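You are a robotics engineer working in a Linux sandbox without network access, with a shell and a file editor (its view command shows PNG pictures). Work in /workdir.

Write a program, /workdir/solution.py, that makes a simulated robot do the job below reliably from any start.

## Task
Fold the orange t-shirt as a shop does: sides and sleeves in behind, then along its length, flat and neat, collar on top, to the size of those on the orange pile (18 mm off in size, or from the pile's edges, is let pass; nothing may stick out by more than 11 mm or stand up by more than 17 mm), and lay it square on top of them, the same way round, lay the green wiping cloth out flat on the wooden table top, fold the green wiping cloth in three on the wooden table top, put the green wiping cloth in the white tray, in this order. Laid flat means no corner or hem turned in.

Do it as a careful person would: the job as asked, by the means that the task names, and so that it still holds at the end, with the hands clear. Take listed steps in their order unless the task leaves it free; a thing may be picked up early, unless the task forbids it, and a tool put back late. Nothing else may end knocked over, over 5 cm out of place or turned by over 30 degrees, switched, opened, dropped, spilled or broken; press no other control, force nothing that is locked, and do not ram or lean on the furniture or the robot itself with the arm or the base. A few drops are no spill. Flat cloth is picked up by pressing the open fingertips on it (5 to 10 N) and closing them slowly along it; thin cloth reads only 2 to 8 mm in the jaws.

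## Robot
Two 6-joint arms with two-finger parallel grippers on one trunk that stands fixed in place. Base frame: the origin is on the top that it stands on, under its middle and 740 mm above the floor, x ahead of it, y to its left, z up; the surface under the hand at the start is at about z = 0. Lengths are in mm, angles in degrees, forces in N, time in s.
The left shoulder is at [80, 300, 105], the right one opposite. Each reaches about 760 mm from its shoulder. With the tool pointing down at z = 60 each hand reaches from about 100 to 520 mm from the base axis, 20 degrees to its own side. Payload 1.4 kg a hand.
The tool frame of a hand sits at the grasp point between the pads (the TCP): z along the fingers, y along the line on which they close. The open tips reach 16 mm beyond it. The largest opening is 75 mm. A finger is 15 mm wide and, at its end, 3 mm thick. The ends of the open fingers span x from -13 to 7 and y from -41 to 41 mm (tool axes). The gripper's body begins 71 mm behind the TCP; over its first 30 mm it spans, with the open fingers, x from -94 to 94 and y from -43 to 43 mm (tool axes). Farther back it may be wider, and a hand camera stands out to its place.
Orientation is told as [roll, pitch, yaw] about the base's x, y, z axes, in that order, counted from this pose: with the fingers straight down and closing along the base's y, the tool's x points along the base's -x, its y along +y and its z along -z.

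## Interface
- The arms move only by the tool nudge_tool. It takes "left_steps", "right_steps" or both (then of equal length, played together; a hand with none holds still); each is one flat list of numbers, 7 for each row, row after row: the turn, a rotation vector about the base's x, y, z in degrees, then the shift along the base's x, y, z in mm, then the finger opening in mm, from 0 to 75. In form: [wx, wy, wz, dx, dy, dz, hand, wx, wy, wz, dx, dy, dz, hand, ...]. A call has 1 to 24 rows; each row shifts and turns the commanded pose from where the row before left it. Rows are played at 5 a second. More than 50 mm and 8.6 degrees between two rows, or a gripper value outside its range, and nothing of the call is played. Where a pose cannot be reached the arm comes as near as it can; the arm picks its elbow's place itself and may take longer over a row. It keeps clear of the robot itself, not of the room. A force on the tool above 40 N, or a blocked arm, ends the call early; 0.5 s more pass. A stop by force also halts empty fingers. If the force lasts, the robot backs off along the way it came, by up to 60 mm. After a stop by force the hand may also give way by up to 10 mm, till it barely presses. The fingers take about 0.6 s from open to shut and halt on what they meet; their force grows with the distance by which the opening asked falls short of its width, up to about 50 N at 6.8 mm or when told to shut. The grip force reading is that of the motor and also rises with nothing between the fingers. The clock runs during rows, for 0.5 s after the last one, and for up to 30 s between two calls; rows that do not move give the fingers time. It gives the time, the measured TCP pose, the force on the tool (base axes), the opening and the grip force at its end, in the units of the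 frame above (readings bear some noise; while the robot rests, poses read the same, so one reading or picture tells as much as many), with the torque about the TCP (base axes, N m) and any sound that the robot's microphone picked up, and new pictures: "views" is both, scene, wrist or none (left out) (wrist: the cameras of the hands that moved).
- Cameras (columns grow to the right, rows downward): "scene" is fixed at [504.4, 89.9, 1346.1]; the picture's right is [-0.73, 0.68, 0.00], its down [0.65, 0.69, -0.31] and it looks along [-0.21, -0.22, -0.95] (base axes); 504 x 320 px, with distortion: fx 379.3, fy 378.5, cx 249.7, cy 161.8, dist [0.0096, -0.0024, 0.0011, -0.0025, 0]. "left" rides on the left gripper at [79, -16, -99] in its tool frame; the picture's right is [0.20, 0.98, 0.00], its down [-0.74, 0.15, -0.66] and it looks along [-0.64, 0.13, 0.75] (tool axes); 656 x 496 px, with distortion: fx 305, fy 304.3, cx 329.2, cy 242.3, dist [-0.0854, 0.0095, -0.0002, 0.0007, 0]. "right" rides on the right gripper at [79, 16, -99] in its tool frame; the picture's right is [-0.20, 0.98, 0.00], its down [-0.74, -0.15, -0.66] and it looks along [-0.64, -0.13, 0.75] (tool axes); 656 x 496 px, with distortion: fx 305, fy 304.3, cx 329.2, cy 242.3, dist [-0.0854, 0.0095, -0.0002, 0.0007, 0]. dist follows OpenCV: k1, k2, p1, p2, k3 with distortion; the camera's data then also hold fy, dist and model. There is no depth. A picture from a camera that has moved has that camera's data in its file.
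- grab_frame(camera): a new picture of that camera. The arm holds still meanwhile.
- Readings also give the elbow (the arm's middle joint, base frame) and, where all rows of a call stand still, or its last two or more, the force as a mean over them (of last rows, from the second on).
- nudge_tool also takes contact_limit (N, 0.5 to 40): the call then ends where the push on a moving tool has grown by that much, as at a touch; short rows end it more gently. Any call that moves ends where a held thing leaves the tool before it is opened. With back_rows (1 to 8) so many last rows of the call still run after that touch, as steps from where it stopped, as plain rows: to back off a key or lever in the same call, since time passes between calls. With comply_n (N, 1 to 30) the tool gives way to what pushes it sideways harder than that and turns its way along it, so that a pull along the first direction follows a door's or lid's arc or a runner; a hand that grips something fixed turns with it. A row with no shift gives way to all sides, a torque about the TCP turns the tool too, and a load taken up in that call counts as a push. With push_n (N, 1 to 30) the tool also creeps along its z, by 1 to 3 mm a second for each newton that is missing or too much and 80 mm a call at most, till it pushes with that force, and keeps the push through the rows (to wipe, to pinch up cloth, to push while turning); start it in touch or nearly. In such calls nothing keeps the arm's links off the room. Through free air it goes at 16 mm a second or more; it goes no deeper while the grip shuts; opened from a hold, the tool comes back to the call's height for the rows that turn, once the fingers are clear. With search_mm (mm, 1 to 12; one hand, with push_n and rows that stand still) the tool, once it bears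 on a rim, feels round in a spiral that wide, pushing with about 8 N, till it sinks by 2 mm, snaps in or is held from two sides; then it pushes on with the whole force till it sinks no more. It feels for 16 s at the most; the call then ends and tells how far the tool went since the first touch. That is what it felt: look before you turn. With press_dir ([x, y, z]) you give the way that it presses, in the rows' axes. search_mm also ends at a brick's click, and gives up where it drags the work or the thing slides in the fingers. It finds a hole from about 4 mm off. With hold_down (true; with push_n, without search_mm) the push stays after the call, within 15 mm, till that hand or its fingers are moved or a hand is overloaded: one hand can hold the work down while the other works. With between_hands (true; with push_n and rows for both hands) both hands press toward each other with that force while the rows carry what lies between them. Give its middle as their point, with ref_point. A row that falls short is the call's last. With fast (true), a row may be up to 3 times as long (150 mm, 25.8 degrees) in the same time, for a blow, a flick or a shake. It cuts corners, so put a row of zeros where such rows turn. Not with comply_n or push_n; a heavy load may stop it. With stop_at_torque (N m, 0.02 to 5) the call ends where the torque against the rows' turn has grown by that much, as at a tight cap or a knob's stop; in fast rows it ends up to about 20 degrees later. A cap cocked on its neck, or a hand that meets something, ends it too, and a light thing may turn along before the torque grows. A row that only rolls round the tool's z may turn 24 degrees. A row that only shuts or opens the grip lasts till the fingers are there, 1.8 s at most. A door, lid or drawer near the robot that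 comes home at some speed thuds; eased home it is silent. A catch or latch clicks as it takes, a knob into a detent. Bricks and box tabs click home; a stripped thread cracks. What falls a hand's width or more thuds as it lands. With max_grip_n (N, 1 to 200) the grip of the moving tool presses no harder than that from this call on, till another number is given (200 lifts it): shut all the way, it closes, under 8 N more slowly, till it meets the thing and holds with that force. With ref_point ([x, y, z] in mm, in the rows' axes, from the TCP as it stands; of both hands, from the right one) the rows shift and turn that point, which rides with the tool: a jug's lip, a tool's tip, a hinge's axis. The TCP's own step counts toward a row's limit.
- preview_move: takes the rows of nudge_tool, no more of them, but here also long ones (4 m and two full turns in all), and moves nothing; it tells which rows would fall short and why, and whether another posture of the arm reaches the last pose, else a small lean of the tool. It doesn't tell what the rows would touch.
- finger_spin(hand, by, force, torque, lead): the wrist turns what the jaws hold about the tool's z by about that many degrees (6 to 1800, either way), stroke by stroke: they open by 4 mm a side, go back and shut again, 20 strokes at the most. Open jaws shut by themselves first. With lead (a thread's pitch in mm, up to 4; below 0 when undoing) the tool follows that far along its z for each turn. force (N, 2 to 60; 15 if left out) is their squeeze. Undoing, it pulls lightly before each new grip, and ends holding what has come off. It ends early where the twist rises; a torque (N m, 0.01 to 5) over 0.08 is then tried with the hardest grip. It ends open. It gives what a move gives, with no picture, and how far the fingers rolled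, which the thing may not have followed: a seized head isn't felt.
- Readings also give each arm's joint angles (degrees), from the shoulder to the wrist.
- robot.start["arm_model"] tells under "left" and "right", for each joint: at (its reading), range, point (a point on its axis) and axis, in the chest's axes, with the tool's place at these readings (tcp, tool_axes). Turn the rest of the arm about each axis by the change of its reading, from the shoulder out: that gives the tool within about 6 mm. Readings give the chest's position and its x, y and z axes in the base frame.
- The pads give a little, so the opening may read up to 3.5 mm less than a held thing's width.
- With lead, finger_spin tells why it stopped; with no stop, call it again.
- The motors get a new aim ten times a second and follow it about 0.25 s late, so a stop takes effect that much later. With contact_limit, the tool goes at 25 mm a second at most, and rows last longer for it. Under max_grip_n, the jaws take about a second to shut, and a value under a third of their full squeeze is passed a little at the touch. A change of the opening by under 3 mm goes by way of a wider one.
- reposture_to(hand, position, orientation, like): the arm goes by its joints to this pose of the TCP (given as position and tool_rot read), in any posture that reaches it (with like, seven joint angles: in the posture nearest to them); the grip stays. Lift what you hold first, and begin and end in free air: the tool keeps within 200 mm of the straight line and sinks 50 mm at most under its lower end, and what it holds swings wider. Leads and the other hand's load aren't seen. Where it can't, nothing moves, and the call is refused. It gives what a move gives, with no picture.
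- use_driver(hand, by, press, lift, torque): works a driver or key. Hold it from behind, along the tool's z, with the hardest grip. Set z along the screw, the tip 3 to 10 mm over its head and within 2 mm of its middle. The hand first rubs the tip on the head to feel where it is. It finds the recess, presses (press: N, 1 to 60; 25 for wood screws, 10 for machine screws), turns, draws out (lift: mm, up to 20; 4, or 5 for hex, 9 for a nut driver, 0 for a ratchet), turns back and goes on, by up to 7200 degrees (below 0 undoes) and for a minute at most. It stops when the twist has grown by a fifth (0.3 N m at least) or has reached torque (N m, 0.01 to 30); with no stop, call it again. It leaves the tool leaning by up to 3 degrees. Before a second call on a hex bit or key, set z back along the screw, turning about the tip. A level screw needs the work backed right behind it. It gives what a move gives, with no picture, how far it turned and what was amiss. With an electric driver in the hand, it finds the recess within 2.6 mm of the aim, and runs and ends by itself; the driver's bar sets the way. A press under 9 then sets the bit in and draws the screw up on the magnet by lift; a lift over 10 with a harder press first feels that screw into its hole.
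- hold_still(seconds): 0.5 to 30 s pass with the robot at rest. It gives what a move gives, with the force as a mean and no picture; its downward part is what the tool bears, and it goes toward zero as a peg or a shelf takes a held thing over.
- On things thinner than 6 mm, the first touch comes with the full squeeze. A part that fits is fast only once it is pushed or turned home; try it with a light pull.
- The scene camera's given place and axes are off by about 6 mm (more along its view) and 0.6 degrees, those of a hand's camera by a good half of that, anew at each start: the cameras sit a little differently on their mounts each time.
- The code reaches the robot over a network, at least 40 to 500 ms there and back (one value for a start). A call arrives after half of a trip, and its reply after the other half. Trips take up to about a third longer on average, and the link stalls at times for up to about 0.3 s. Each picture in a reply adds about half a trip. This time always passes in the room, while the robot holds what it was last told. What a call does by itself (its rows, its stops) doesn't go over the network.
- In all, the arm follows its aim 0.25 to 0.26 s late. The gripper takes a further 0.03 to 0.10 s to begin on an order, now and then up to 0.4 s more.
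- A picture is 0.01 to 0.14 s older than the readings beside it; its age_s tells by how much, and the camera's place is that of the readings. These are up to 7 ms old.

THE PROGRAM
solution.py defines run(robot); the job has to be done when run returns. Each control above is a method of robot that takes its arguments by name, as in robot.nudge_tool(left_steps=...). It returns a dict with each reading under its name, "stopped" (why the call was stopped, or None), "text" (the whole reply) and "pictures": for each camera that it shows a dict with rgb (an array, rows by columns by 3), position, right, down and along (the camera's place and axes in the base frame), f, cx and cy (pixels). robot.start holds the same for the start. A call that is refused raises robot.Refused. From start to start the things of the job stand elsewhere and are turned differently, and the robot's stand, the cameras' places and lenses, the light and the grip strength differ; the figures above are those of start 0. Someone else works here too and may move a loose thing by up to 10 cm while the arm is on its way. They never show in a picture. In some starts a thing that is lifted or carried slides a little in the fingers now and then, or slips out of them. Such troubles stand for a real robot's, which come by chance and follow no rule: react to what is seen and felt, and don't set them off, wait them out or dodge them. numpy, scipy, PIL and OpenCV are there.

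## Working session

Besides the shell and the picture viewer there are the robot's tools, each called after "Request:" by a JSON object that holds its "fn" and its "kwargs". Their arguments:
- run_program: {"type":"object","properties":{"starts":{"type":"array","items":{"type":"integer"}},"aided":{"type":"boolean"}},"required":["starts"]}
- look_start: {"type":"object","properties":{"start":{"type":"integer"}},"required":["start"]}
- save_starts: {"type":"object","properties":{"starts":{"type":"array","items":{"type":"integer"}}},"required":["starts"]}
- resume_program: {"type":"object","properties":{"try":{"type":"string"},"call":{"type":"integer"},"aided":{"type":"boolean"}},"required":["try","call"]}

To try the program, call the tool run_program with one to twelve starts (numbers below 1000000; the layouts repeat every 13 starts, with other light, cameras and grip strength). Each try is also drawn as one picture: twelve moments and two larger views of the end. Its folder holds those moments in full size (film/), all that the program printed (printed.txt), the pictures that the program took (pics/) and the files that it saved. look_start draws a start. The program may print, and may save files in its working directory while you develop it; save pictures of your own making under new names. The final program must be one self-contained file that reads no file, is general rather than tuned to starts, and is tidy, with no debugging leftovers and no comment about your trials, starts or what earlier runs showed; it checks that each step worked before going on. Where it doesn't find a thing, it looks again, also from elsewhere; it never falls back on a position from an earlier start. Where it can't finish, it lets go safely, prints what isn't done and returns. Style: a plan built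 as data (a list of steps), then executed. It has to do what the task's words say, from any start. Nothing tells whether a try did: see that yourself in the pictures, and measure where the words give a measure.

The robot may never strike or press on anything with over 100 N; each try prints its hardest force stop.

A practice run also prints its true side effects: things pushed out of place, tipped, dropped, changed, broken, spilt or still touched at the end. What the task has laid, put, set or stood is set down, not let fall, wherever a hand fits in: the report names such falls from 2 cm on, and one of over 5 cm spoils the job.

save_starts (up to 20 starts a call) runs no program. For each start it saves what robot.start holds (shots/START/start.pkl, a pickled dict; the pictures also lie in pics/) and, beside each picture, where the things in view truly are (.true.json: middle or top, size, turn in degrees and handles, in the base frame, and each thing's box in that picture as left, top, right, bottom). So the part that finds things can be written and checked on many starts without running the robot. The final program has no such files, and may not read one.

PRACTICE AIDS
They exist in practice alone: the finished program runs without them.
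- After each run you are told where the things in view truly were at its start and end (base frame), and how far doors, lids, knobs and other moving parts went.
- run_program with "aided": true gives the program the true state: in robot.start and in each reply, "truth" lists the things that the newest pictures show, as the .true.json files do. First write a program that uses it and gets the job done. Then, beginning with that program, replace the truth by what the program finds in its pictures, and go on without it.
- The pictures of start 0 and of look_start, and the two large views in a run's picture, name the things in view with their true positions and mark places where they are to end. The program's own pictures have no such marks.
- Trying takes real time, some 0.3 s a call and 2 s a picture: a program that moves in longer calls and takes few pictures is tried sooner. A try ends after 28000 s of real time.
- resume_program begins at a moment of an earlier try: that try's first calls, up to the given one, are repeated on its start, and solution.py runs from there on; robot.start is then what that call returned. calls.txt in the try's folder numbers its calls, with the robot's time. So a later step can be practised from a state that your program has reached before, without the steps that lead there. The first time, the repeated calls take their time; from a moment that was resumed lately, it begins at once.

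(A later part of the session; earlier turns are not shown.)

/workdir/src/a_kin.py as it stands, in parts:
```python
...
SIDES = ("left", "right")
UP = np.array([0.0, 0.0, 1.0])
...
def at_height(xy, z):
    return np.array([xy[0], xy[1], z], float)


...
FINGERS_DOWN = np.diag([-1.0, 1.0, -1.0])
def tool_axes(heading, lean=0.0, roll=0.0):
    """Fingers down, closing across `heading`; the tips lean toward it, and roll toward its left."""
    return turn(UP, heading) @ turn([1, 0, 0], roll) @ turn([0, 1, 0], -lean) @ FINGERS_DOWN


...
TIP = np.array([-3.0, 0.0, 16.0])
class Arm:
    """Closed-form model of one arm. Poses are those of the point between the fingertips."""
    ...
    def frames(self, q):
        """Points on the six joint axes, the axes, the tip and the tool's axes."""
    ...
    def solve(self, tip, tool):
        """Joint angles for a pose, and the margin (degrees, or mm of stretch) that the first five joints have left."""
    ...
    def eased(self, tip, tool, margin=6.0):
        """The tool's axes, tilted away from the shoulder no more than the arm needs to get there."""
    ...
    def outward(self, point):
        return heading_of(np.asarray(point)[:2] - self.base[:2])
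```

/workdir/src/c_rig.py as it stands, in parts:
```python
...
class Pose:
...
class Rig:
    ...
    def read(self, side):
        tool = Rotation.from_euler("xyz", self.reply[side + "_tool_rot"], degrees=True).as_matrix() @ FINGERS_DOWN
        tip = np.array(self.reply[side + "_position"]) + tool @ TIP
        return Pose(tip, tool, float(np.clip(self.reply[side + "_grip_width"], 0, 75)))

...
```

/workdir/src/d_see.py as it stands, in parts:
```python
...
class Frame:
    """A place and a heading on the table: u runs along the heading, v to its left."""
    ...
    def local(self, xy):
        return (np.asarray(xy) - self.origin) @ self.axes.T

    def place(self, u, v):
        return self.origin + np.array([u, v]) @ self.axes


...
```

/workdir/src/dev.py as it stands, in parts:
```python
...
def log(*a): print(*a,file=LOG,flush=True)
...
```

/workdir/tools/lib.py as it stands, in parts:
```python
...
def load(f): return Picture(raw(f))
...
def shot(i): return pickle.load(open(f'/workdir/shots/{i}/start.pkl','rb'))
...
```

```bash
cd /workdir; cat > tools/flex.py <<'E'
exec(open('/workdir/tools/lib.py').read())
import re
D=[];Z=[]
for run in sorted(glob.glob('/workdir/runs/01[2-9]_*')):
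    n=int(run.split('start')[1]); 
    if n>39: continue
    st=shot(n); arms={s:Arm(s,st) for s in SIDES}; L=[e for e in pickle.load(open(run+'/log.pkl','rb')) if 'clock' in e]
    def tip(e,s):
        tool=Rotation.from_euler('xyz',e[s+'_tool_rot'],degrees=True).as_matrix()@FINGERS_DOWN
        return np.array(e[s+'_position'])+tool@TIP,tool
    for l in open(run+'/log.txt'):
        if not l.startswith('reg') or 'None' in l: continue
        s=l.split()[1]; a=[np.array(x.split(),float) for x in re.findall(r'\[([^\]]*)\]',l)]; fit=float(l.split()[-1])
        if fit<0.7 or len(a[-1])!=6: continue
        e=min(L,key=lambda e:np.linalg.norm(tip(e,s)[0][:len(a[0])]-a[0])); t,tool=tip(e,s)
        q=np.array(e[s+'_joint angles'])[[0,1,3,4,5,6]]
        D.append((n,s,arms[s],q,t,tool,a[-1],fit,run))
def feats(arm,q):
    P,A,t,tool=arm.frames(q); g=-UP
    hand=P[4]+tool@[15,0,70]; fore=(P[2]+P[3])/2; up=(P[1]+P[2])/2
    T=[]
    for j in range(6):
        ms=[(hand,0.7)]+([(P[4],0.35)] if j<4 else [])+([(P[3],0.35),(fore,0.4)] if j<3 else [])+([(up,1.0)] if j<2 else [])
        T.append(sum(m*9.81*np.cross((p-P[j])/1000,g)@A[j] for p,m in ms))
    return P,A,np.array(T),t
if __name__=='__main__':
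    print(len(D))
    X=[];Y=[]
    for n,s,arm,q,t,tool,err,fit,run in D:
        P,A,T,_=feats(arm,q); F=(A*T[:,None]).T
        S=(A*np.tanh(T/0.05)[:,None]).T
        X.append(np.column_stack([F[:,1]+F[:,2],F[:,3],F[:,4],F[:,5],S[:,3],S[:,4],A[3]])); Y.append(err[3:])
    X=np.vstack(X);Y=np.concatenate(Y)
    for cols in ([0,1,2],[0,1,2,3],[0,1,2,4,5],[0,1,2,6],[0,1,2,3,4,5,6]):
        c=np.linalg.lstsq(X[:,cols],Y,rcond=None)[0]; print(cols,np.round(c,2).tolist(),'rms',Y.reshape(-1,3).std(0),'->',(Y-X[:,cols]@c).reshape(-1,3).std(0))
    for n,s,arm,q,t,tool,err,fit,run in D[::5]:
        P,A,T,_=feats(arm,q); print(n,s,q.round(),'tilt',round(np.degrees(np.arccos(-tool[2,2]))),'T',T.round(2).tolist(),'pitch',round(err[3:]@A[3],1),'hinge',round(err[3:]@A[4],1),'z',err[2])
E
python3 tools/flex.py | cut -c1-170
```

```text
147
[0, 1, 2] [0.09, 1.36, 7.43] rms [3.1 2.6 1.8] -> [2.8 2.6 1.8]
[0, 1, 2, 3] [0.09, 1.15, 7.43, -7.11] rms [3.1 2.6 1.8] -> [2.8 2.6 1.7]
[0, 1, 2, 4, 5] [0.09, 1.6, 3.04, -0.09, 0.69] rms [3.1 2.6 1.8] -> [2.8 2.6 1.8]
[0, 1, 2, 6] [0.01, 1.8, 7.43, 0.81] rms [3.1 2.6 1.8] -> [2.8 2.6 1.8]
[0, 1, 2, 3, 4, 5, 6] [0.02, 1.49, 3.04, -6.88, 0.03, 0.69, 0.76] rms [3.1 2.6 1.8] -> [2.8 2.6 1.7]
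1 right [38. 36. 70. 73. 90. 70.] tilt 1 T [0.0, 7.46, 3.93, -0.03, 0.1, -0.0] pitch -0.2 hinge 0.7 z -0.4
10 right [-24.  24.  90.  67.  90. -55.] tilt 0 T [0.0, 6.23, 3.84, -0.06, -0.08, -0.0] pitch -0.4 hinge -1.1 z -7.4
11 right [-26.  21.  94.  65.  90. -54.] tilt 0 T [0.0, 5.97, 3.82, -0.06, -0.08, -0.0] pitch 0.9 hinge -0.1 z -0.4
11 left [ 57.  62.  22.  77. 110.  46.] tilt 28 T [0.0, 9.33, 4.06, 0.33, -0.09, -0.0] pitch 3.1 hinge 0.4 z -4.9
2 right [-27.  50.  49.  59.  54.  50.] tilt 41 T [0.0, 8.83, 4.3, 0.35, 0.32, -0.07] pitch 0.8 hinge 0.3 z 1.1
4 right [41. 39. 65. 75. 92. 72.] tilt 2 T [0.0, 7.72, 3.95, -0.01, 0.08, -0.0] pitch 0.2 hinge -0.1 z -1.9
4 right [-17.  -4. 126.  66.  66. -18.] tilt 26 T [0.0, 3.13, 3.49, -0.27, 0.17, -0.04] pitch 0.7 hinge -0.5 z 3.8
5 right [-25.  22.  93.  66.  90. -54.] tilt 0 T [0.0, 6.01, 3.83, -0.06, -0.09, 0.0] pitch 1.2 hinge -0.2 z -5.7
6 right [39. 40. 64. 76. 92. 73.] tilt 2 T [0.0, 7.79, 3.94, -0.01, 0.09, -0.0] pitch 0.5 hinge -0.4 z -2.0
6 left [ 51.  15. 110.  26.  68.  55.] tilt 35 T [0.0, 5.72, 4.19, 0.5, 0.23, -0.06] pitch -0.8 hinge 0.2 z 1.3
9 right [42. 30. 80. 70. 90. 76.] tilt 0 T [0.0, 6.87, 3.91, -0.02, 0.1, -0.0] pitch -0.4 hinge 0.1 z 2.7
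9 right [-22. -17. 131.  70.  74. -17.] tilt 16 T [0.0, 1.95, 3.73, -0.17, 0.1, -0.03] pitch -0.6 hinge -1.0 z 4.5
0 right [-78.   8. 109.  62.  90.  10.] tilt 1 T [0.0, 4.63, 3.76, -0.09, 0.02, -0.0] pitch 8.0 hinge -3.1 z -0.4
1 left [67. 48. 51. 72. 89. 85.] tilt 9 T [0.0, 8.56, 4.13, 0.19, 0.11, -0.02] pitch 6.9 hinge -0.2 z -6.0
1 right [-0. 25. 89. 66. 90. -1.] tilt 0 T [0.0, 6.28, 3.78, -0.11, -0.01, 0.0] pitch 4.7 hinge -0.6 z -3.7
10 right [37. 44. 58. 78. 90. 71.] tilt 1 T [0.0, 8.05, 3.94, -0.02, 0.1, -0.0] pitch 0.1 hinge 0.1 z -4.7
10 right [40. 54. 35. 47. 75. 36.] tilt 46 T [0.0, 9.41, 4.6, 0.77, 0.13, -0.06] pitch 2.0 hinge 5.2 z 3.5
11 right [-81.   6. 111.  62.  90.  -3.] tilt 1 T [0.0, 4.36, 3.77, -0.08, -0.01, 0.0] pitch 3.6 hinge 1.8 z -7.0
2 left [65. 45. 55. 74. 89. 78.] tilt 6 T [0.0, 8.28, 4.06, 0.11, 0.11, -0.01] pitch 2.0 hinge 1.2 z -1.9
3 right [42. 32. 78. 71. 90. 74.] tilt 0 T [0.0, 7.04, 3.92, -0.02, 0.1, -0.0] pitch 0.3 hinge 0.2 z 2.3
3 right [31. 49. 36. 74. 75. 22.] tilt 26 T [0.0, 8.56, 4.09, 0.35, 0.15, -0.04] pitch -3.3 hinge 1.3 z -3.5
4 right [-67.  48.  52.  81.  90. -63.] tilt 0 T [0.0, 8.3, 3.89, -0.06, -0.09, -0.0] pitch -4.9 hinge -2.9 z -19.6
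4 left [ 53.  56.  44.  45.  63. -33.] tilt 43 T [0.0, 9.5, 4.58, 0.62, 0.14, -0.0] pitch 9.3 hinge -2.0 z -16.3
5 right [-25.  22.  92.  66.  90. -55.] tilt 0 T [0.0, 6.11, 3.83, -0.06, -0.09, -0.0] pitch 1.3 hinge 0.0 z -5.5
5 right [33. 50. 41. 53. 73. 21.] tilt 40 T [0.0, 9.03, 4.5, 0.65, 0.14, -0.04] pitch 3.9 hinge 3.4 z -3.0
6 right [-76.  53.  36.  86.  84. -58.] tilt 8 T [0.0, 8.64, 3.89, 0.06, -0.04, 0.0] pitch -2.7 hinge 6.8 z -11.0
7 left [-2. 40. 49. 80. 74.  2.] tilt 19 T [0.0, 7.78, 3.97, 0.14, 0.13, -0.03] pitch -2.9 hinge 5.6 z -7.1
7 right [ -2.  25.  88.  67.  91. -10.] tilt 1 T [0.0, 6.34, 3.8, -0.1, -0.02, 0.0] pitch 0.8 hinge 1.4 z -3.5
8 left [50. 39. 65. 76. 90. 62.] tilt 0 T [0.0, 7.68, 3.91, -0.04, 0.09, -0.0] pitch 6.4 hinge 0.6 z -5.8
9 left [ 64.  52.  46.  57. 116.  44.] tilt 36 T [0.0, 9.11, 4.39, 0.45, -0.14, -0.0] pitch 5.1 hinge -0.6 z -1.5
```

```bash
cd /workdir; cat > /tmp/t.py <<'E'
exec(open('/workdir/tools/lib.py').read())
HULL=np.array([(x,y,z) for x in (-42,16) for y in (-52,52) for z in (-71,-101)]+[(x,y,z) for x in (70,100) for y in (-36,36) for z in (-80,-120)],float)
st=shot(0); arms={s:Arm(s,st) for s in SIDES}
P={0:(554,129,-7),1:(523,164,10),2:(573,213,3),3:(515,91,1),5:(556,151,14),6:(524,190,-4),7:(574,187,4),8:(500,212,1),10:(552,226,7),12:(547,225,3)}
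for n,(x,y,h) in P.items():
    F=Frame((x,y),h)
    for s,g in (('right',-1),('left',1)):
        xy=F.place(105,g*75); a=arms[s]; out=f'{n} {s[0]} r={np.linalg.norm(xy-a.base[:2]):.0f} rad={a.outward(xy)-h:.0f}'
        for hd in ((0,-30,-45,-60,-75) if s=='right' else (0,20,-20)):
            tip=at_height(xy,68); tool=a.eased(tip,tool_axes(h+hd),4); q,m=a.solve(tip,tool)
            pts=Pose(tip,tool).tcp+HULL@tool.T; loc=F.local(pts[:,:2]); ins=(np.abs(loc)<[125,112]).all(1)
            out+=f' | h{hd} tilt{np.degrees(np.arccos(-tool[2,2])):.0f} m{m:.0f} q6={q[5]:.0f} low{pts[:,2].min():.0f} over{pts[ins,2].min(initial=999):.0f}'
        print(out)
E
python3 /tmp/t.py
```

```text
0 r r=681 rad=37 | h0 tilt50 m5 q6=35 low51 over84 | h-30 tilt46 m6 q6=64 low81 over81 | h-45 tilt45 m9 q6=79 low91 over101 | h-60 tilt42 m7 q6=94 low95 over121 | h-75 tilt39 m4 q6=109 low96 over110
0 l r=617 rad=-3 | h0 tilt38 m6 q6=3 low80 over83 | h20 tilt38 m9 q6=22 low78 over78 | h-20 tilt38 m7 q6=-16 low78 over78
1 r r=709 rad=25 | h0 tilt57 m4 q6=24 low29 over55 | h-30 tilt56 m8 q6=53 low50 over50 | h-45 tilt53 m4 q6=68 low72 over72 | h-60 tilt51 m7 q6=83 low81 over81 | h-75 tilt48 m5 q6=97 low83 over91
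1 l r=555 rad=-15 | h0 tilt26 m10 q6=14 low108 over116 | h20 tilt24 m8 q6=32 low113 over113 | h-20 tilt26 m9 q6=-5 low109 over109
2 r r=764 rad=33 | h0 tilt75 m7 q6=32 low-10 over28 | h-30 tilt72 m6 q6=61 low22 over22 | h-45 tilt70 m7 q6=76 low45 over46 | h-60 tilt68 m5 q6=91 low52 over54 | h-75 tilt64 m4 q6=106 low50 over66
2 l r=614 rad=-4 | h0 tilt38 m9 q6=3 low80 over83 | h20 tilt36 m5 q6=22 low82 over82 | h-20 tilt38 m10 q6=-15 low78 over78
3 r r=645 rad=29 | h0 tilt42 m4 q6=27 low67 over90 | h-30 tilt40 m10 q6=56 low86 over86 | h-45 tilt38 m6 q6=70 low103 over105 | h-60 tilt36 m10 q6=85 low108 over108 | h-75 tilt33 m7 q6=100 low108 over116
3 l r=574 rad=-14 | h0 tilt28 m6 q6=13 low100 over109 | h20 tilt27 m4 q6=32 low106 over106 | h-20 tilt28 m5 q6=-5 low102 over102
5 r r=736 rad=19 | h0 tilt66 m8 q6=19 low7 over29 | h-30 tilt63 m5 q6=48 low27 over27 | h-45 tilt62 m6 q6=63 low46 over46 | h-60 tilt60 m7 q6=77 low64 over64 | h-75 tilt57 m5 q6=92 low69 over73
5 l r=582 rad=-19 | h0 tilt30 m6 q6=18 low97 over108 | h20 tilt28 m6 q6=37 low103 over103 | h-20 tilt30 m4 q6=-1 low99 over99
6 r r=695 rad=40 | h0 tilt54 m10 q6=38 low42 over79 | h-30 tilt50 m6 q6=67 low78 over78 | h-45 tilt48 m9 q6=82 low86 over99 | h-60 tilt45 m6 q6=97 low89 over120 | h-75 tilt43 m10 q6=112 low87 over104
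6 l r=575 rad=-0 | h0 tilt30 m10 q6=0 low100 over100 | h20 tilt28 m6 q6=19 low100 over100 | h-20 tilt28 m5 q6=-18 low100 over100
7 r r=752 rad=30 | h0 tilt71 m7 q6=29 low-1 over33 | h-30 tilt68 m6 q6=59 low28 over28 | h-45 tilt66 m7 q6=73 low51 over51 | h-60 tilt63 m5 q6=88 low61 over61 | h-75 tilt62 m8 q6=103 low57 over70
7 l r=614 rad=-7 | h0 tilt38 m9 q6=6 low79 over85 | h20 tilt36 m6 q6=25 low82 over82 | h-20 tilt37 m9 q6=-12 low78 over78
8 r r=700 rad=38 | h0 tilt54 m4 q6=36 low41 over76 | h-30 tilt51 m5 q6=65 low72 over72 | h-45 tilt50 m8 q6=80 low83 over93 | h-60 tilt46 m6 q6=95 low87 over115 | h-75 tilt45 m9 q6=110 low85 over101
8 l r=544 rad=-2 | h0 tilt23 m5 q6=2 low117 over118 | h20 tilt23 m8 q6=21 low115 over115 | h-20 tilt23 m7 q6=-16 low115 over115
10 r r=763 rad=30 | h0 tilt74 m4 q6=30 low-7 over28 | h-30 tilt72 m6 q6=59 low20 over20 | h-45 tilt70 m7 q6=74 low43 over43 | h-60 tilt68 m6 q6=89 low53 over53 | h-75 tilt64 m4 q6=104 low51 over65
10 l r=587 rad=-6 | h0 tilt32 m6 q6=5 low94 over98 | h20 tilt32 m10 q6=24 low93 over93 | h-20 tilt32 m7 q6=-13 low93 over93
12 r r=750 rad=34 | h0 tilt69 m6 q6=34 low4 over42 | h-30 tilt66 m5 q6=63 low37 over37 | h-45 tilt64 m7 q6=78 low56 over60 | h-60 tilt62 m5 q6=93 low61 over87 | h-75 tilt60 m8 q6=108 low58 over74
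12 l r=588 rad=-2 | h0 tilt32 m5 q6=2 low95 over97 | h20 tilt32 m8 q6=21 low93 over93 | h-20 tilt32 m7 q6=-16 low93 over93
```

```bash
cd /workdir; ls; ls src tools; wc -l src/*.py; cat tools/build.sh
```

```text
old
pics
runs
shots
solution.py
src
start0
tools
v
src:
a_kin.py
b_cam.py
c_rig.py
d_see.py
dev.py
e2.py
e3.py
e4.py
e5.py
e6.py
e7.py
e8.py
e9.py
e_hand.py
f_shirt.py
g_green.py
x1.py
x2.py

tools:
build.sh
col.py
flex.py
lib.py
mock.py
mont.py
reach.py
sum.sh
t1.py
t2.py
t3.py
t4.py
t5.py
t6.py
t7.py
tops.py
txt.py
   160 src/a_kin.py
    61 src/b_cam.py
   172 src/c_rig.py
   246 src/d_see.py
    70 src/dev.py
    56 src/e2.py
    40 src/e3.py
    40 src/e4.py
    69 src/e5.py
    47 src/e6.py
    12 src/e7.py
    67 src/e8.py
    15 src/e9.py
   155 src/e_hand.py
   240 src/f_shirt.py
   215 src/g_green.py
    90 src/x1.py
   101 src/x2.py
  1856 total
#!/bin/bash
# usage: build.sh files...  (concatenates src parts into solution.py)
cd /workdir/src; cat "$@" > ../solution.py; python3 -m py_compile ../solution.py && echo built; rm -rf ../__pycache__; date
```

```bash
cd /workdir; cat src/a_kin.py src/b_cam.py
```

```text
import math

import cv2
import numpy as np
from scipy import ndimage, optimize, spatial
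from scipy.spatial.transform import Rotation

SIDES = ("left", "right")
UP = np.array([0.0, 0.0, 1.0])


# ---------------------------------------------------------------- geometry

def unit(v):
    v = np.asarray(v, float)
    return v / max(np.linalg.norm(v), 1e-9)


def heading_of(v):
    return math.degrees(math.atan2(v[1], v[0]))


def along(heading):
    return np.array([math.cos(math.radians(heading)), math.sin(math.radians(heading))])


def wrap(angle, period=360.0):
    return (angle + period / 2) % period - period / 2


def at_height(xy, z):
    return np.array([xy[0], xy[1], z], float)


def turn(axis, degrees):
    return Rotation.from_rotvec(unit(axis) * math.radians(degrees)).as_matrix()


def turn_between(a, b):
    """Rotation vector in degrees that takes the axes a to the axes b."""
    return Rotation.from_matrix(b @ a.T).as_rotvec(degrees=True)


FINGERS_DOWN = np.diag([-1.0, 1.0, -1.0])


def tool_axes(heading, lean=0.0, roll=0.0):
    """Fingers down, closing across `heading`; the tips lean toward it, and roll toward its left."""
    return turn(UP, heading) @ turn([1, 0, 0], roll) @ turn([0, 1, 0], -lean) @ FINGERS_DOWN


# -------------------------------------------------------------- kinematics

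TIP = np.array([-3.0, 0.0, 16.0])


class Arm:
    """Closed-form model of one arm. Poses are those of the point between the fingertips."""

    JOINTS = (0, 1, 3, 4, 5, 6)
    STIFFNESS = np.array([80.0, 80.0, 80.0, 10.0, 10.0, 10.0])

    def __init__(self, side, start):
        model = start["arm_model"][side]
        points = np.array(model["point"]) + np.array(start["chest position"])
        axes = np.array(model["tool_axes"]).T
        self.mirror = np.diag([1.0, -1.0 if side == "left" else 1.0, 1.0])
        self.base = np.array([points[0][0], points[0][1], points[1][2]])
        self.offset = np.linalg.norm(points[1][:2] - points[0][:2])
        self.upper = np.linalg.norm(points[3] - points[1])
        self.fore = np.linalg.norm(points[4] - points[3])
        fore = points[4] - points[3]
        self.crook = model["at"][1] + model["at"][3] - math.degrees(math.atan2(np.hypot(*fore[:2]), fore[2]))
        wrist = points[6] + axes[:, 2] * ((points[5] - points[6]) @ axes[:, 2])
        self.link = np.linalg.norm(wrist - points[4])
        tcp = np.array(model["tcp"]) + np.array(start["chest position"])
        self.hand = axes.T @ (tcp - wrist) * [1, 0, 1] + TIP
        self.limits = np.array([model["range"][j] for j in self.JOINTS], float)

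    def frames(self, q):
        """Points on the six joint axes, the axes, the tip and the tool's axes."""
        a1, a2, a3, a4, a5, a6 = np.radians(q)
        out = np.array([math.cos(a1), math.sin(a1), 0.0])
        across = np.array([-math.sin(a1), math.cos(a1), 0.0])
        ray = lambda angle: math.sin(angle) * out + math.cos(angle) * UP
        shoulder = self.offset * out
        elbow = shoulder + self.upper * ray(a2)
        knuckle = elbow + self.fore * ray(a2 + a3 - math.radians(self.crook))
        wrist = knuckle + self.link * ray(a2 + a3 + a4)
        z = math.sin(a5) * ray(a2 + a3 + a4) + math.cos(a5) * across
        hinge = ray(a2 + a3 + a4 + math.pi / 2)
        x = math.cos(a6) * hinge + math.sin(a6) * np.cross(z, hinge)
        m = self.mirror
        tool = np.column_stack([m @ x, np.cross(m @ z, m @ x), m @ z])
        points = np.array([0 * UP, shoulder, elbow, knuckle, wrist, wrist]) @ m + self.base
        axes = np.array([UP, across, across, across, hinge, z]) @ m * m[1, 1]
        return points, axes, points[4] + tool @ self.hand, tool

    def solve(self, tip, tool):
        """Joint angles for a pose, and the margin (degrees, or mm of stretch) that the first five joints have left."""
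        m = self.mirror
        wrist = m @ (tip - tool @ self.hand - self.base)
        x, z = m @ tool[:, 0], m @ tool[:, 2]
        a1 = math.atan2(wrist[1], wrist[0])
        out = np.array([math.cos(a1), math.sin(a1), 0.0])
        across = np.array([-math.sin(a1), math.cos(a1), 0.0])
        pitch = math.atan2(z @ out, z[2]) % (2 * math.pi)
        a5 = math.acos(np.clip(z @ across, -1, 1))
        hinge = math.cos(pitch) * out - math.sin(pitch) * UP
        a6 = math.atan2(x @ np.cross(z, hinge), x @ hinge)
        r = wrist @ out - self.link * math.sin(pitch) - self.offset
        h = wrist[2] - self.link * math.cos(pitch)
        span = math.hypot(r, h)
        bend = math.acos(np.clip((span ** 2 - self.upper ** 2 - self.fore ** 2) / (2 * self.upper * self.fore), -1, 1))
        a2 = math.atan2(r, h) - math.atan2(self.fore * math.sin(bend), self.upper + self.fore * math.cos(bend))
        a3 = bend + math.radians(self.crook)
        q = np.degrees([a1, a2, a3, pitch - a2 - a3, a5, a6])
        room = np.minimum(q - self.limits[:, 0], self.limits[:, 1] - q)
        return q, min(room[:5].min(), self.upper + self.fore - span)

    def jacobian(self, q):
        points, axes, tip, _ = self.frames(q)
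        return np.vstack([np.cross(axes, tip - points).T / 1000, axes.T])

    def pushing(self, tip, tool, force):
        """The pose to command so that the soft joints, held at the given pose, push with `force`."""
        q, _ = self.solve(tip, tool)
        torque = self.jacobian(q)[:3].T @ force
        return self.frames(q + np.degrees(torque / self.STIFFNESS))[2:]

    def easy_lean(self, tip, heading, roll=0.0, least=0.0, most=90.0, margin=8.0):
        """The smallest lean from `least` on at which the pose is reached with a margin, else the best one."""
        leans = np.arange(least, most + 0.1, 2.0)
        margins = np.array([self.solve(tip, tool_axes(heading, lean, roll))[1] for lean in leans])
        return leans[np.argmax(np.minimum(margins, margin))]

    def eased(self, tip, tool, margin=6.0):
        """The tool's axes, tilted away from the shoulder no more than the arm needs to get there."""
        hinge, best, most = at_height(along(self.outward(tip) - 90), 0), tool, -math.inf
        for tilt in np.arange(0, 91, 1.5):
            tilted = turn(hinge, tilt) @ tool
            room = self.solve(tip, tilted)[1]
            if room >= margin:
                return tilted
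            if room > most:
                best, most = tilted, room
        return best

    def nearest(self, tip, tool, margin=2.5):
        """The pose itself if it is within reach, else one close to it that is."""
        tool = self.eased(tip, tool, margin)
        q, room = self.solve(tip, tool)
        low, high = self.limits[:, 0] + margin, self.limits[:, 1] - margin
        if room >= margin and low[5] <= q[5] <= high[5]:
            return tip, tool
        low[2] = self.crook + 11
        return self.frames(np.clip(q, low, high))[2:]

    def outward(self, point):
        return heading_of(np.asarray(point)[:2] - self.base[:2])


# ----------------------------------------------------------------- cameras

class Camera:
    """One picture with the place and lens of the camera that took it."""

    def __init__(self, picture):
        self.rgb = np.ascontiguousarray(np.asarray(picture["rgb"], np.uint8))
        self.position = np.array(picture["position"], float)
        axes = np.column_stack([picture["right"], picture["down"], picture["along"]])
        self.axes = Rotation.from_matrix(axes).as_matrix()
        self.focal = np.array([picture["f"], picture.get("fy", picture["f"])], float)
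        self.centre = np.array([picture["cx"], picture["cy"]], float)
        self.dist = np.array(picture.get("dist", np.zeros(5)), float)

    def project(self, points):
        """Pixels of base-frame points; far outside the picture for points out of view."""
        local = (np.asarray(points, float) - self.position) @ self.axes
        depth = local[..., 2]
        x, y = (local[..., k] / np.maximum(depth, 1.0) for k in (0, 1))
        r2 = x * x + y * y
        k1, k2, p1, p2, k3 = self.dist
        gain = 1 + r2 * (k1 + r2 * (k2 + r2 * k3))
        bent = np.stack([x * gain + 2 * p1 * x * y + p2 * (r2 + 2 * x * x),
                         y * gain + p1 * (r2 + 2 * y * y) + 2 * p2 * x * y], -1)
        return np.where(((depth > 1) & (r2 < 4))[..., None], bent * self.focal + self.centre, -1e4)

    def rays(self, pixels):
        lens = np.array([[self.focal[0], 0, self.centre[0]], [0, self.focal[1], self.centre[1]], [0, 0, 1]])
        flat = cv2.undistortPoints(np.asarray(pixels, float).reshape(-1, 1, 2), lens, self.dist).reshape(-1, 2)
        return np.column_stack([flat, np.ones(len(flat))]) @ self.axes.T

    def on_level(self, pixels, z=0.0):
        rays = self.rays(pixels)
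        return (self.position + rays * ((z - self.position[2]) / rays[:, 2:]))[:, :2]


class Grid:
    """A map of a level: the picture's top is far from the robot, its left is the robot's left."""

    def __init__(self, x_range, y_range, cell):
        self.top, self.left, self.cell = x_range[1], y_range[1], cell
        self.shape = (int((x_range[1] - x_range[0]) / cell), int((y_range[1] - y_range[0]) / cell))

    def to_base(self, cols_rows):
        cols_rows = np.asarray(cols_rows, float)
        return np.stack([self.top - cols_rows[..., 1] * self.cell, self.left - cols_rows[..., 0] * self.cell], -1)

    def to_cells(self, xy):
        xy = np.asarray(xy, float)
        return np.stack([self.left - xy[..., 1], self.top - xy[..., 0]], -1) / self.cell

    def points(self):
        return self.to_base(np.stack(np.meshgrid(np.arange(self.shape[1]), np.arange(self.shape[0])), -1))

    def draw(self, camera, image, z=0.0, interpolation=cv2.INTER_LINEAR):
        """What `image` (aligned with the camera's picture) shows on the level z."""
        xy = self.points()
        pixels = camera.project(np.dstack([xy, np.full(self.shape, float(z))])).astype(np.float32)
        return cv2.remap(image, pixels[..., 0], pixels[..., 1], interpolation)
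```

```bash
cd /workdir; cat src/c_rig.py
```

```text
# ------------------------------------------------------------------ motion

class Pose:
    def __init__(self, tip, tool, opening=None):
        self.tip, self.tool, self.opening = np.array(tip, float), np.array(tool, float), opening

    @property
    def tcp(self):
        return self.tip - self.tool @ TIP

    def shifted(self, by, opening=None):
        return Pose(self.tip + by, self.tool, self.opening if opening is None else opening)

    def toward(self, other, share):
        spin = Rotation.from_rotvec(turn_between(self.tool, other.tool) * share, degrees=True).as_matrix()
        return Pose(self.tip + (other.tip - self.tip) * share, spin @ self.tool,
                    self.opening + (other.opening - self.opening) * share)


class Offsets:
    """How far the scene camera's map lies from each hand's readings, learnt from the hand cameras.

    A Gaussian process: both hands share the scene camera's error, and each adds its own.
    """

    MIDDLE = np.array([400.0, -200.0])

    def __init__(self):
        self.samples = []

    def add(self, side, xy, shift):
        self.samples.append((side, np.array(xy), np.array(shift)))

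    def covariance(self, side_a, a, side_b, b):
        linear = 0.018 ** 2 * ((a - self.MIDDLE) @ (b - self.MIDDLE))
        own = 5 ** 2 + linear + 3 ** 2 * math.exp(-np.sum((a - b) ** 2) / (2 * 150 ** 2))
        return 12 ** 2 + linear + (side_a == side_b) * own

    def at(self, side, xy):
        """The shift from reading to map there, and how unsure it is."""
        if not self.samples:
            return np.zeros(2), 18.0
        xy = np.array(xy[:2], float)
        known = np.array([[self.covariance(*a[:2], *b[:2]) for b in self.samples] for a in self.samples])
        link = np.array([self.covariance(side, xy, *a[:2]) for a in self.samples])
        weights = np.linalg.solve(known + 9 * np.eye(len(link)), link)
        doubt = max(self.covariance(side, xy, side, xy) - weights @ link, 0)
        return weights @ np.array([a[2] for a in self.samples]), math.sqrt(doubt + 25)

    def to_arm(self, side, xy):
        return np.array(xy[:2]) - self.at(side, xy)[0]


PARKED = {"left": 0.0, "right": -85.0}


class Rig:
    """Both arms: keeps the commanded poses and turns paths into rows."""

    def __init__(self, robot):
        self.robot, self.reply = robot, dict(robot.start)
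        self.arms = {side: Arm(side, robot.start) for side in SIDES}
        self.aim = {side: self.read(side) for side in SIDES}
        self.adrift = set()
        self.offsets = Offsets()

    def read(self, side):
        tool = Rotation.from_euler("xyz", self.reply[side + "_tool_rot"], degrees=True).as_matrix() @ FINGERS_DOWN
        tip = np.array(self.reply[side + "_position"]) + tool @ TIP
        return Pose(tip, tool, float(np.clip(self.reply[side + "_grip_width"], 0, 75)))

    def rows_along(self, paths, speed, grip_speed):
        """One pose a row for each hand; the hands pass their waypoints together."""
        rows = {side: [] for side in paths}
        last = {side: self.aim[side] for side in paths}
        for k in range(max(map(len, paths.values()))):
            goals, count = {}, 1
            for side, path in paths.items():
                goal, old = path[min(k, len(path) - 1)], last[side]
                goal = goals[side] = Pose(goal.tip, goal.tool, old.opening if goal.opening is None else goal.opening)
                count = max(count, np.linalg.norm(goal.tcp - old.tcp) / min(speed / 5, 120),
                            np.linalg.norm(turn_between(old.tool, goal.tool)) / np.clip(speed / 25, 8, 20),
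                            abs(goal.opening - old.opening) / (grip_speed / 5))
            count = math.ceil(count - 1e-6)
            for side, goal in goals.items():
                for n in range(count):
                    row = last[side].toward(goal, (n + 1) / count)
                    rows[side].append(Pose(*self.arms[side].nearest(row.tip, row.tool), row.opening))
            last = goals
        return rows

    def move(self, paths, speed=200.0, grip_speed=150.0, **options):
        """Plays the waypoints of one hand or both. Tells why it stopped early, else None."""
        rows = self.rows_along(paths, speed, grip_speed)
        count = len(next(iter(rows.values())))
        for first in range(0, count, 24):
            steps = {}
            for side in rows:
                poses = [self.aim[side]] + rows[side][first:first + 24]
                steps[side + "_steps"] = [[*turn_between(a.tool, b.tool), *(b.tcp - a.tcp), min(max(b.opening, 0), 75)]
                                          for a, b in zip(poses, poses[1:])]
                self.aim[side] = poses[-1]
            table = np.vstack(list(steps.values()))
            extra = dict(options)
            if np.linalg.norm(table[:, :3], axis=1).max() > 8.5 or np.linalg.norm(table[:, 3:6], axis=1).max() > 49.5:
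                extra["fast"] = True
            self.reply = self.robot.nudge_tool(**{k: [float(v) for row in t for v in row] for k, t in steps.items()}, **extra)
            short = [line for line in self.reply["text"].splitlines() if "out of reach" in line]
            if self.reply["stopped"] or short:
                for side in rows:
                    here = self.read(side)
                    self.aim[side] = Pose(here.tip, here.tool, self.aim[side].opening)
                self.adrift |= set(rows)
                return self.reply["stopped"] or short[0]
        return None

    def pose(self, side, xy, z, heading=None, opening=None, lean=0.0, roll=0.0):
        """A pose with the fingers as steep as the arm allows, but leaning by at least `lean`."""
        arm, tip = self.arms[side], at_height(xy, z)
        heading = arm.outward(tip) if heading is None else heading
        return Pose(tip, tool_axes(heading, arm.easy_lean(tip, heading, roll, lean), roll), opening)

    def tilted(self, side, xy, z, tool, opening=None):
        """A pose with the given axes, tilted as far as its reach demands."""
        tip = at_height(xy, z)
        return Pose(tip, self.arms[side].eased(tip, tool), opening)

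    def contact(self, side, xy):
        """What the tip's height reads when it touches the table; the arm sags as it stretches."""
        return 2 + 6 * (np.linalg.norm(np.asarray(xy)[:2] - self.arms[side].base[:2]) / 600) ** 2

    def pressing(self, side, pose, newtons):
        return Pose(*self.arms[side].pushing(pose.tip, pose.tool, -newtons * UP), pose.opening)

    def by_joints(self, side, start, goal, count):
        """Waypoints from one pose to another, straight in the joints, which keeps them within reach."""
        arm = self.arms[side]
        q0, q1 = arm.solve(start.tip, start.tool)[0], arm.solve(goal.tip, goal.tool)[0]
        return [Pose(*arm.frames(q0 + (q1 - q0) * (k + 1) / count)[2:], goal.opening) for k in range(count)]

    def travel(self, goals, **options):
        """Free moves from poses above the work to others."""
        count = 1
        for side, goal in goals.items():
            arm, start = self.arms[side], self.aim[side]
            swing = np.abs(arm.solve(goal.tip, goal.tool)[0] - arm.solve(start.tip, start.tool)[0]).max()
            count = max(count, math.ceil(np.linalg.norm(goal.tip - start.tip) / 80), math.ceil(swing / 16))
        paths = {side: self.by_joints(side, self.aim[side], goal, count) for side, goal in goals.items()}
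        return self.move(paths, speed=600, grip_speed=400, **options)

    def park(self, sides=SIDES):
        """Draws the arms back from the table's middle, out of the scene camera's way."""
        goals = {side: self.pose(side, self.arms[side].base[:2] + 200 * along(PARKED[side]), 200) for side in sides}
        goals = {side: goal for side, goal in goals.items() if np.linalg.norm(goal.tip - self.aim[side].tip) > 1}
        if goals:
            self.travel(goals)
        for side in self.adrift & set(goals):
            goal = goals[side]
            joints = np.insert(self.arms[side].solve(goal.tip, goal.tool)[0], 2, 0.0)
            angles = Rotation.from_matrix(goal.tool @ FINGERS_DOWN).as_euler("xyz", degrees=True)
            self.reply = self.robot.reposture_to(hand=side, position=goal.tcp.tolist(), orientation=angles.tolist(),
                                                 like=joints.tolist())
            self.aim[side] = Pose(goal.tip, goal.tool, self.aim[side].opening)
            self.adrift.discard(side)

    def look(self, name):
        picture = Picture(self.robot.grab_frame(camera=name)["pictures"][name])
        if name in SIDES:
            picture.hide_gripper(self.read(name))
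        return picture
```

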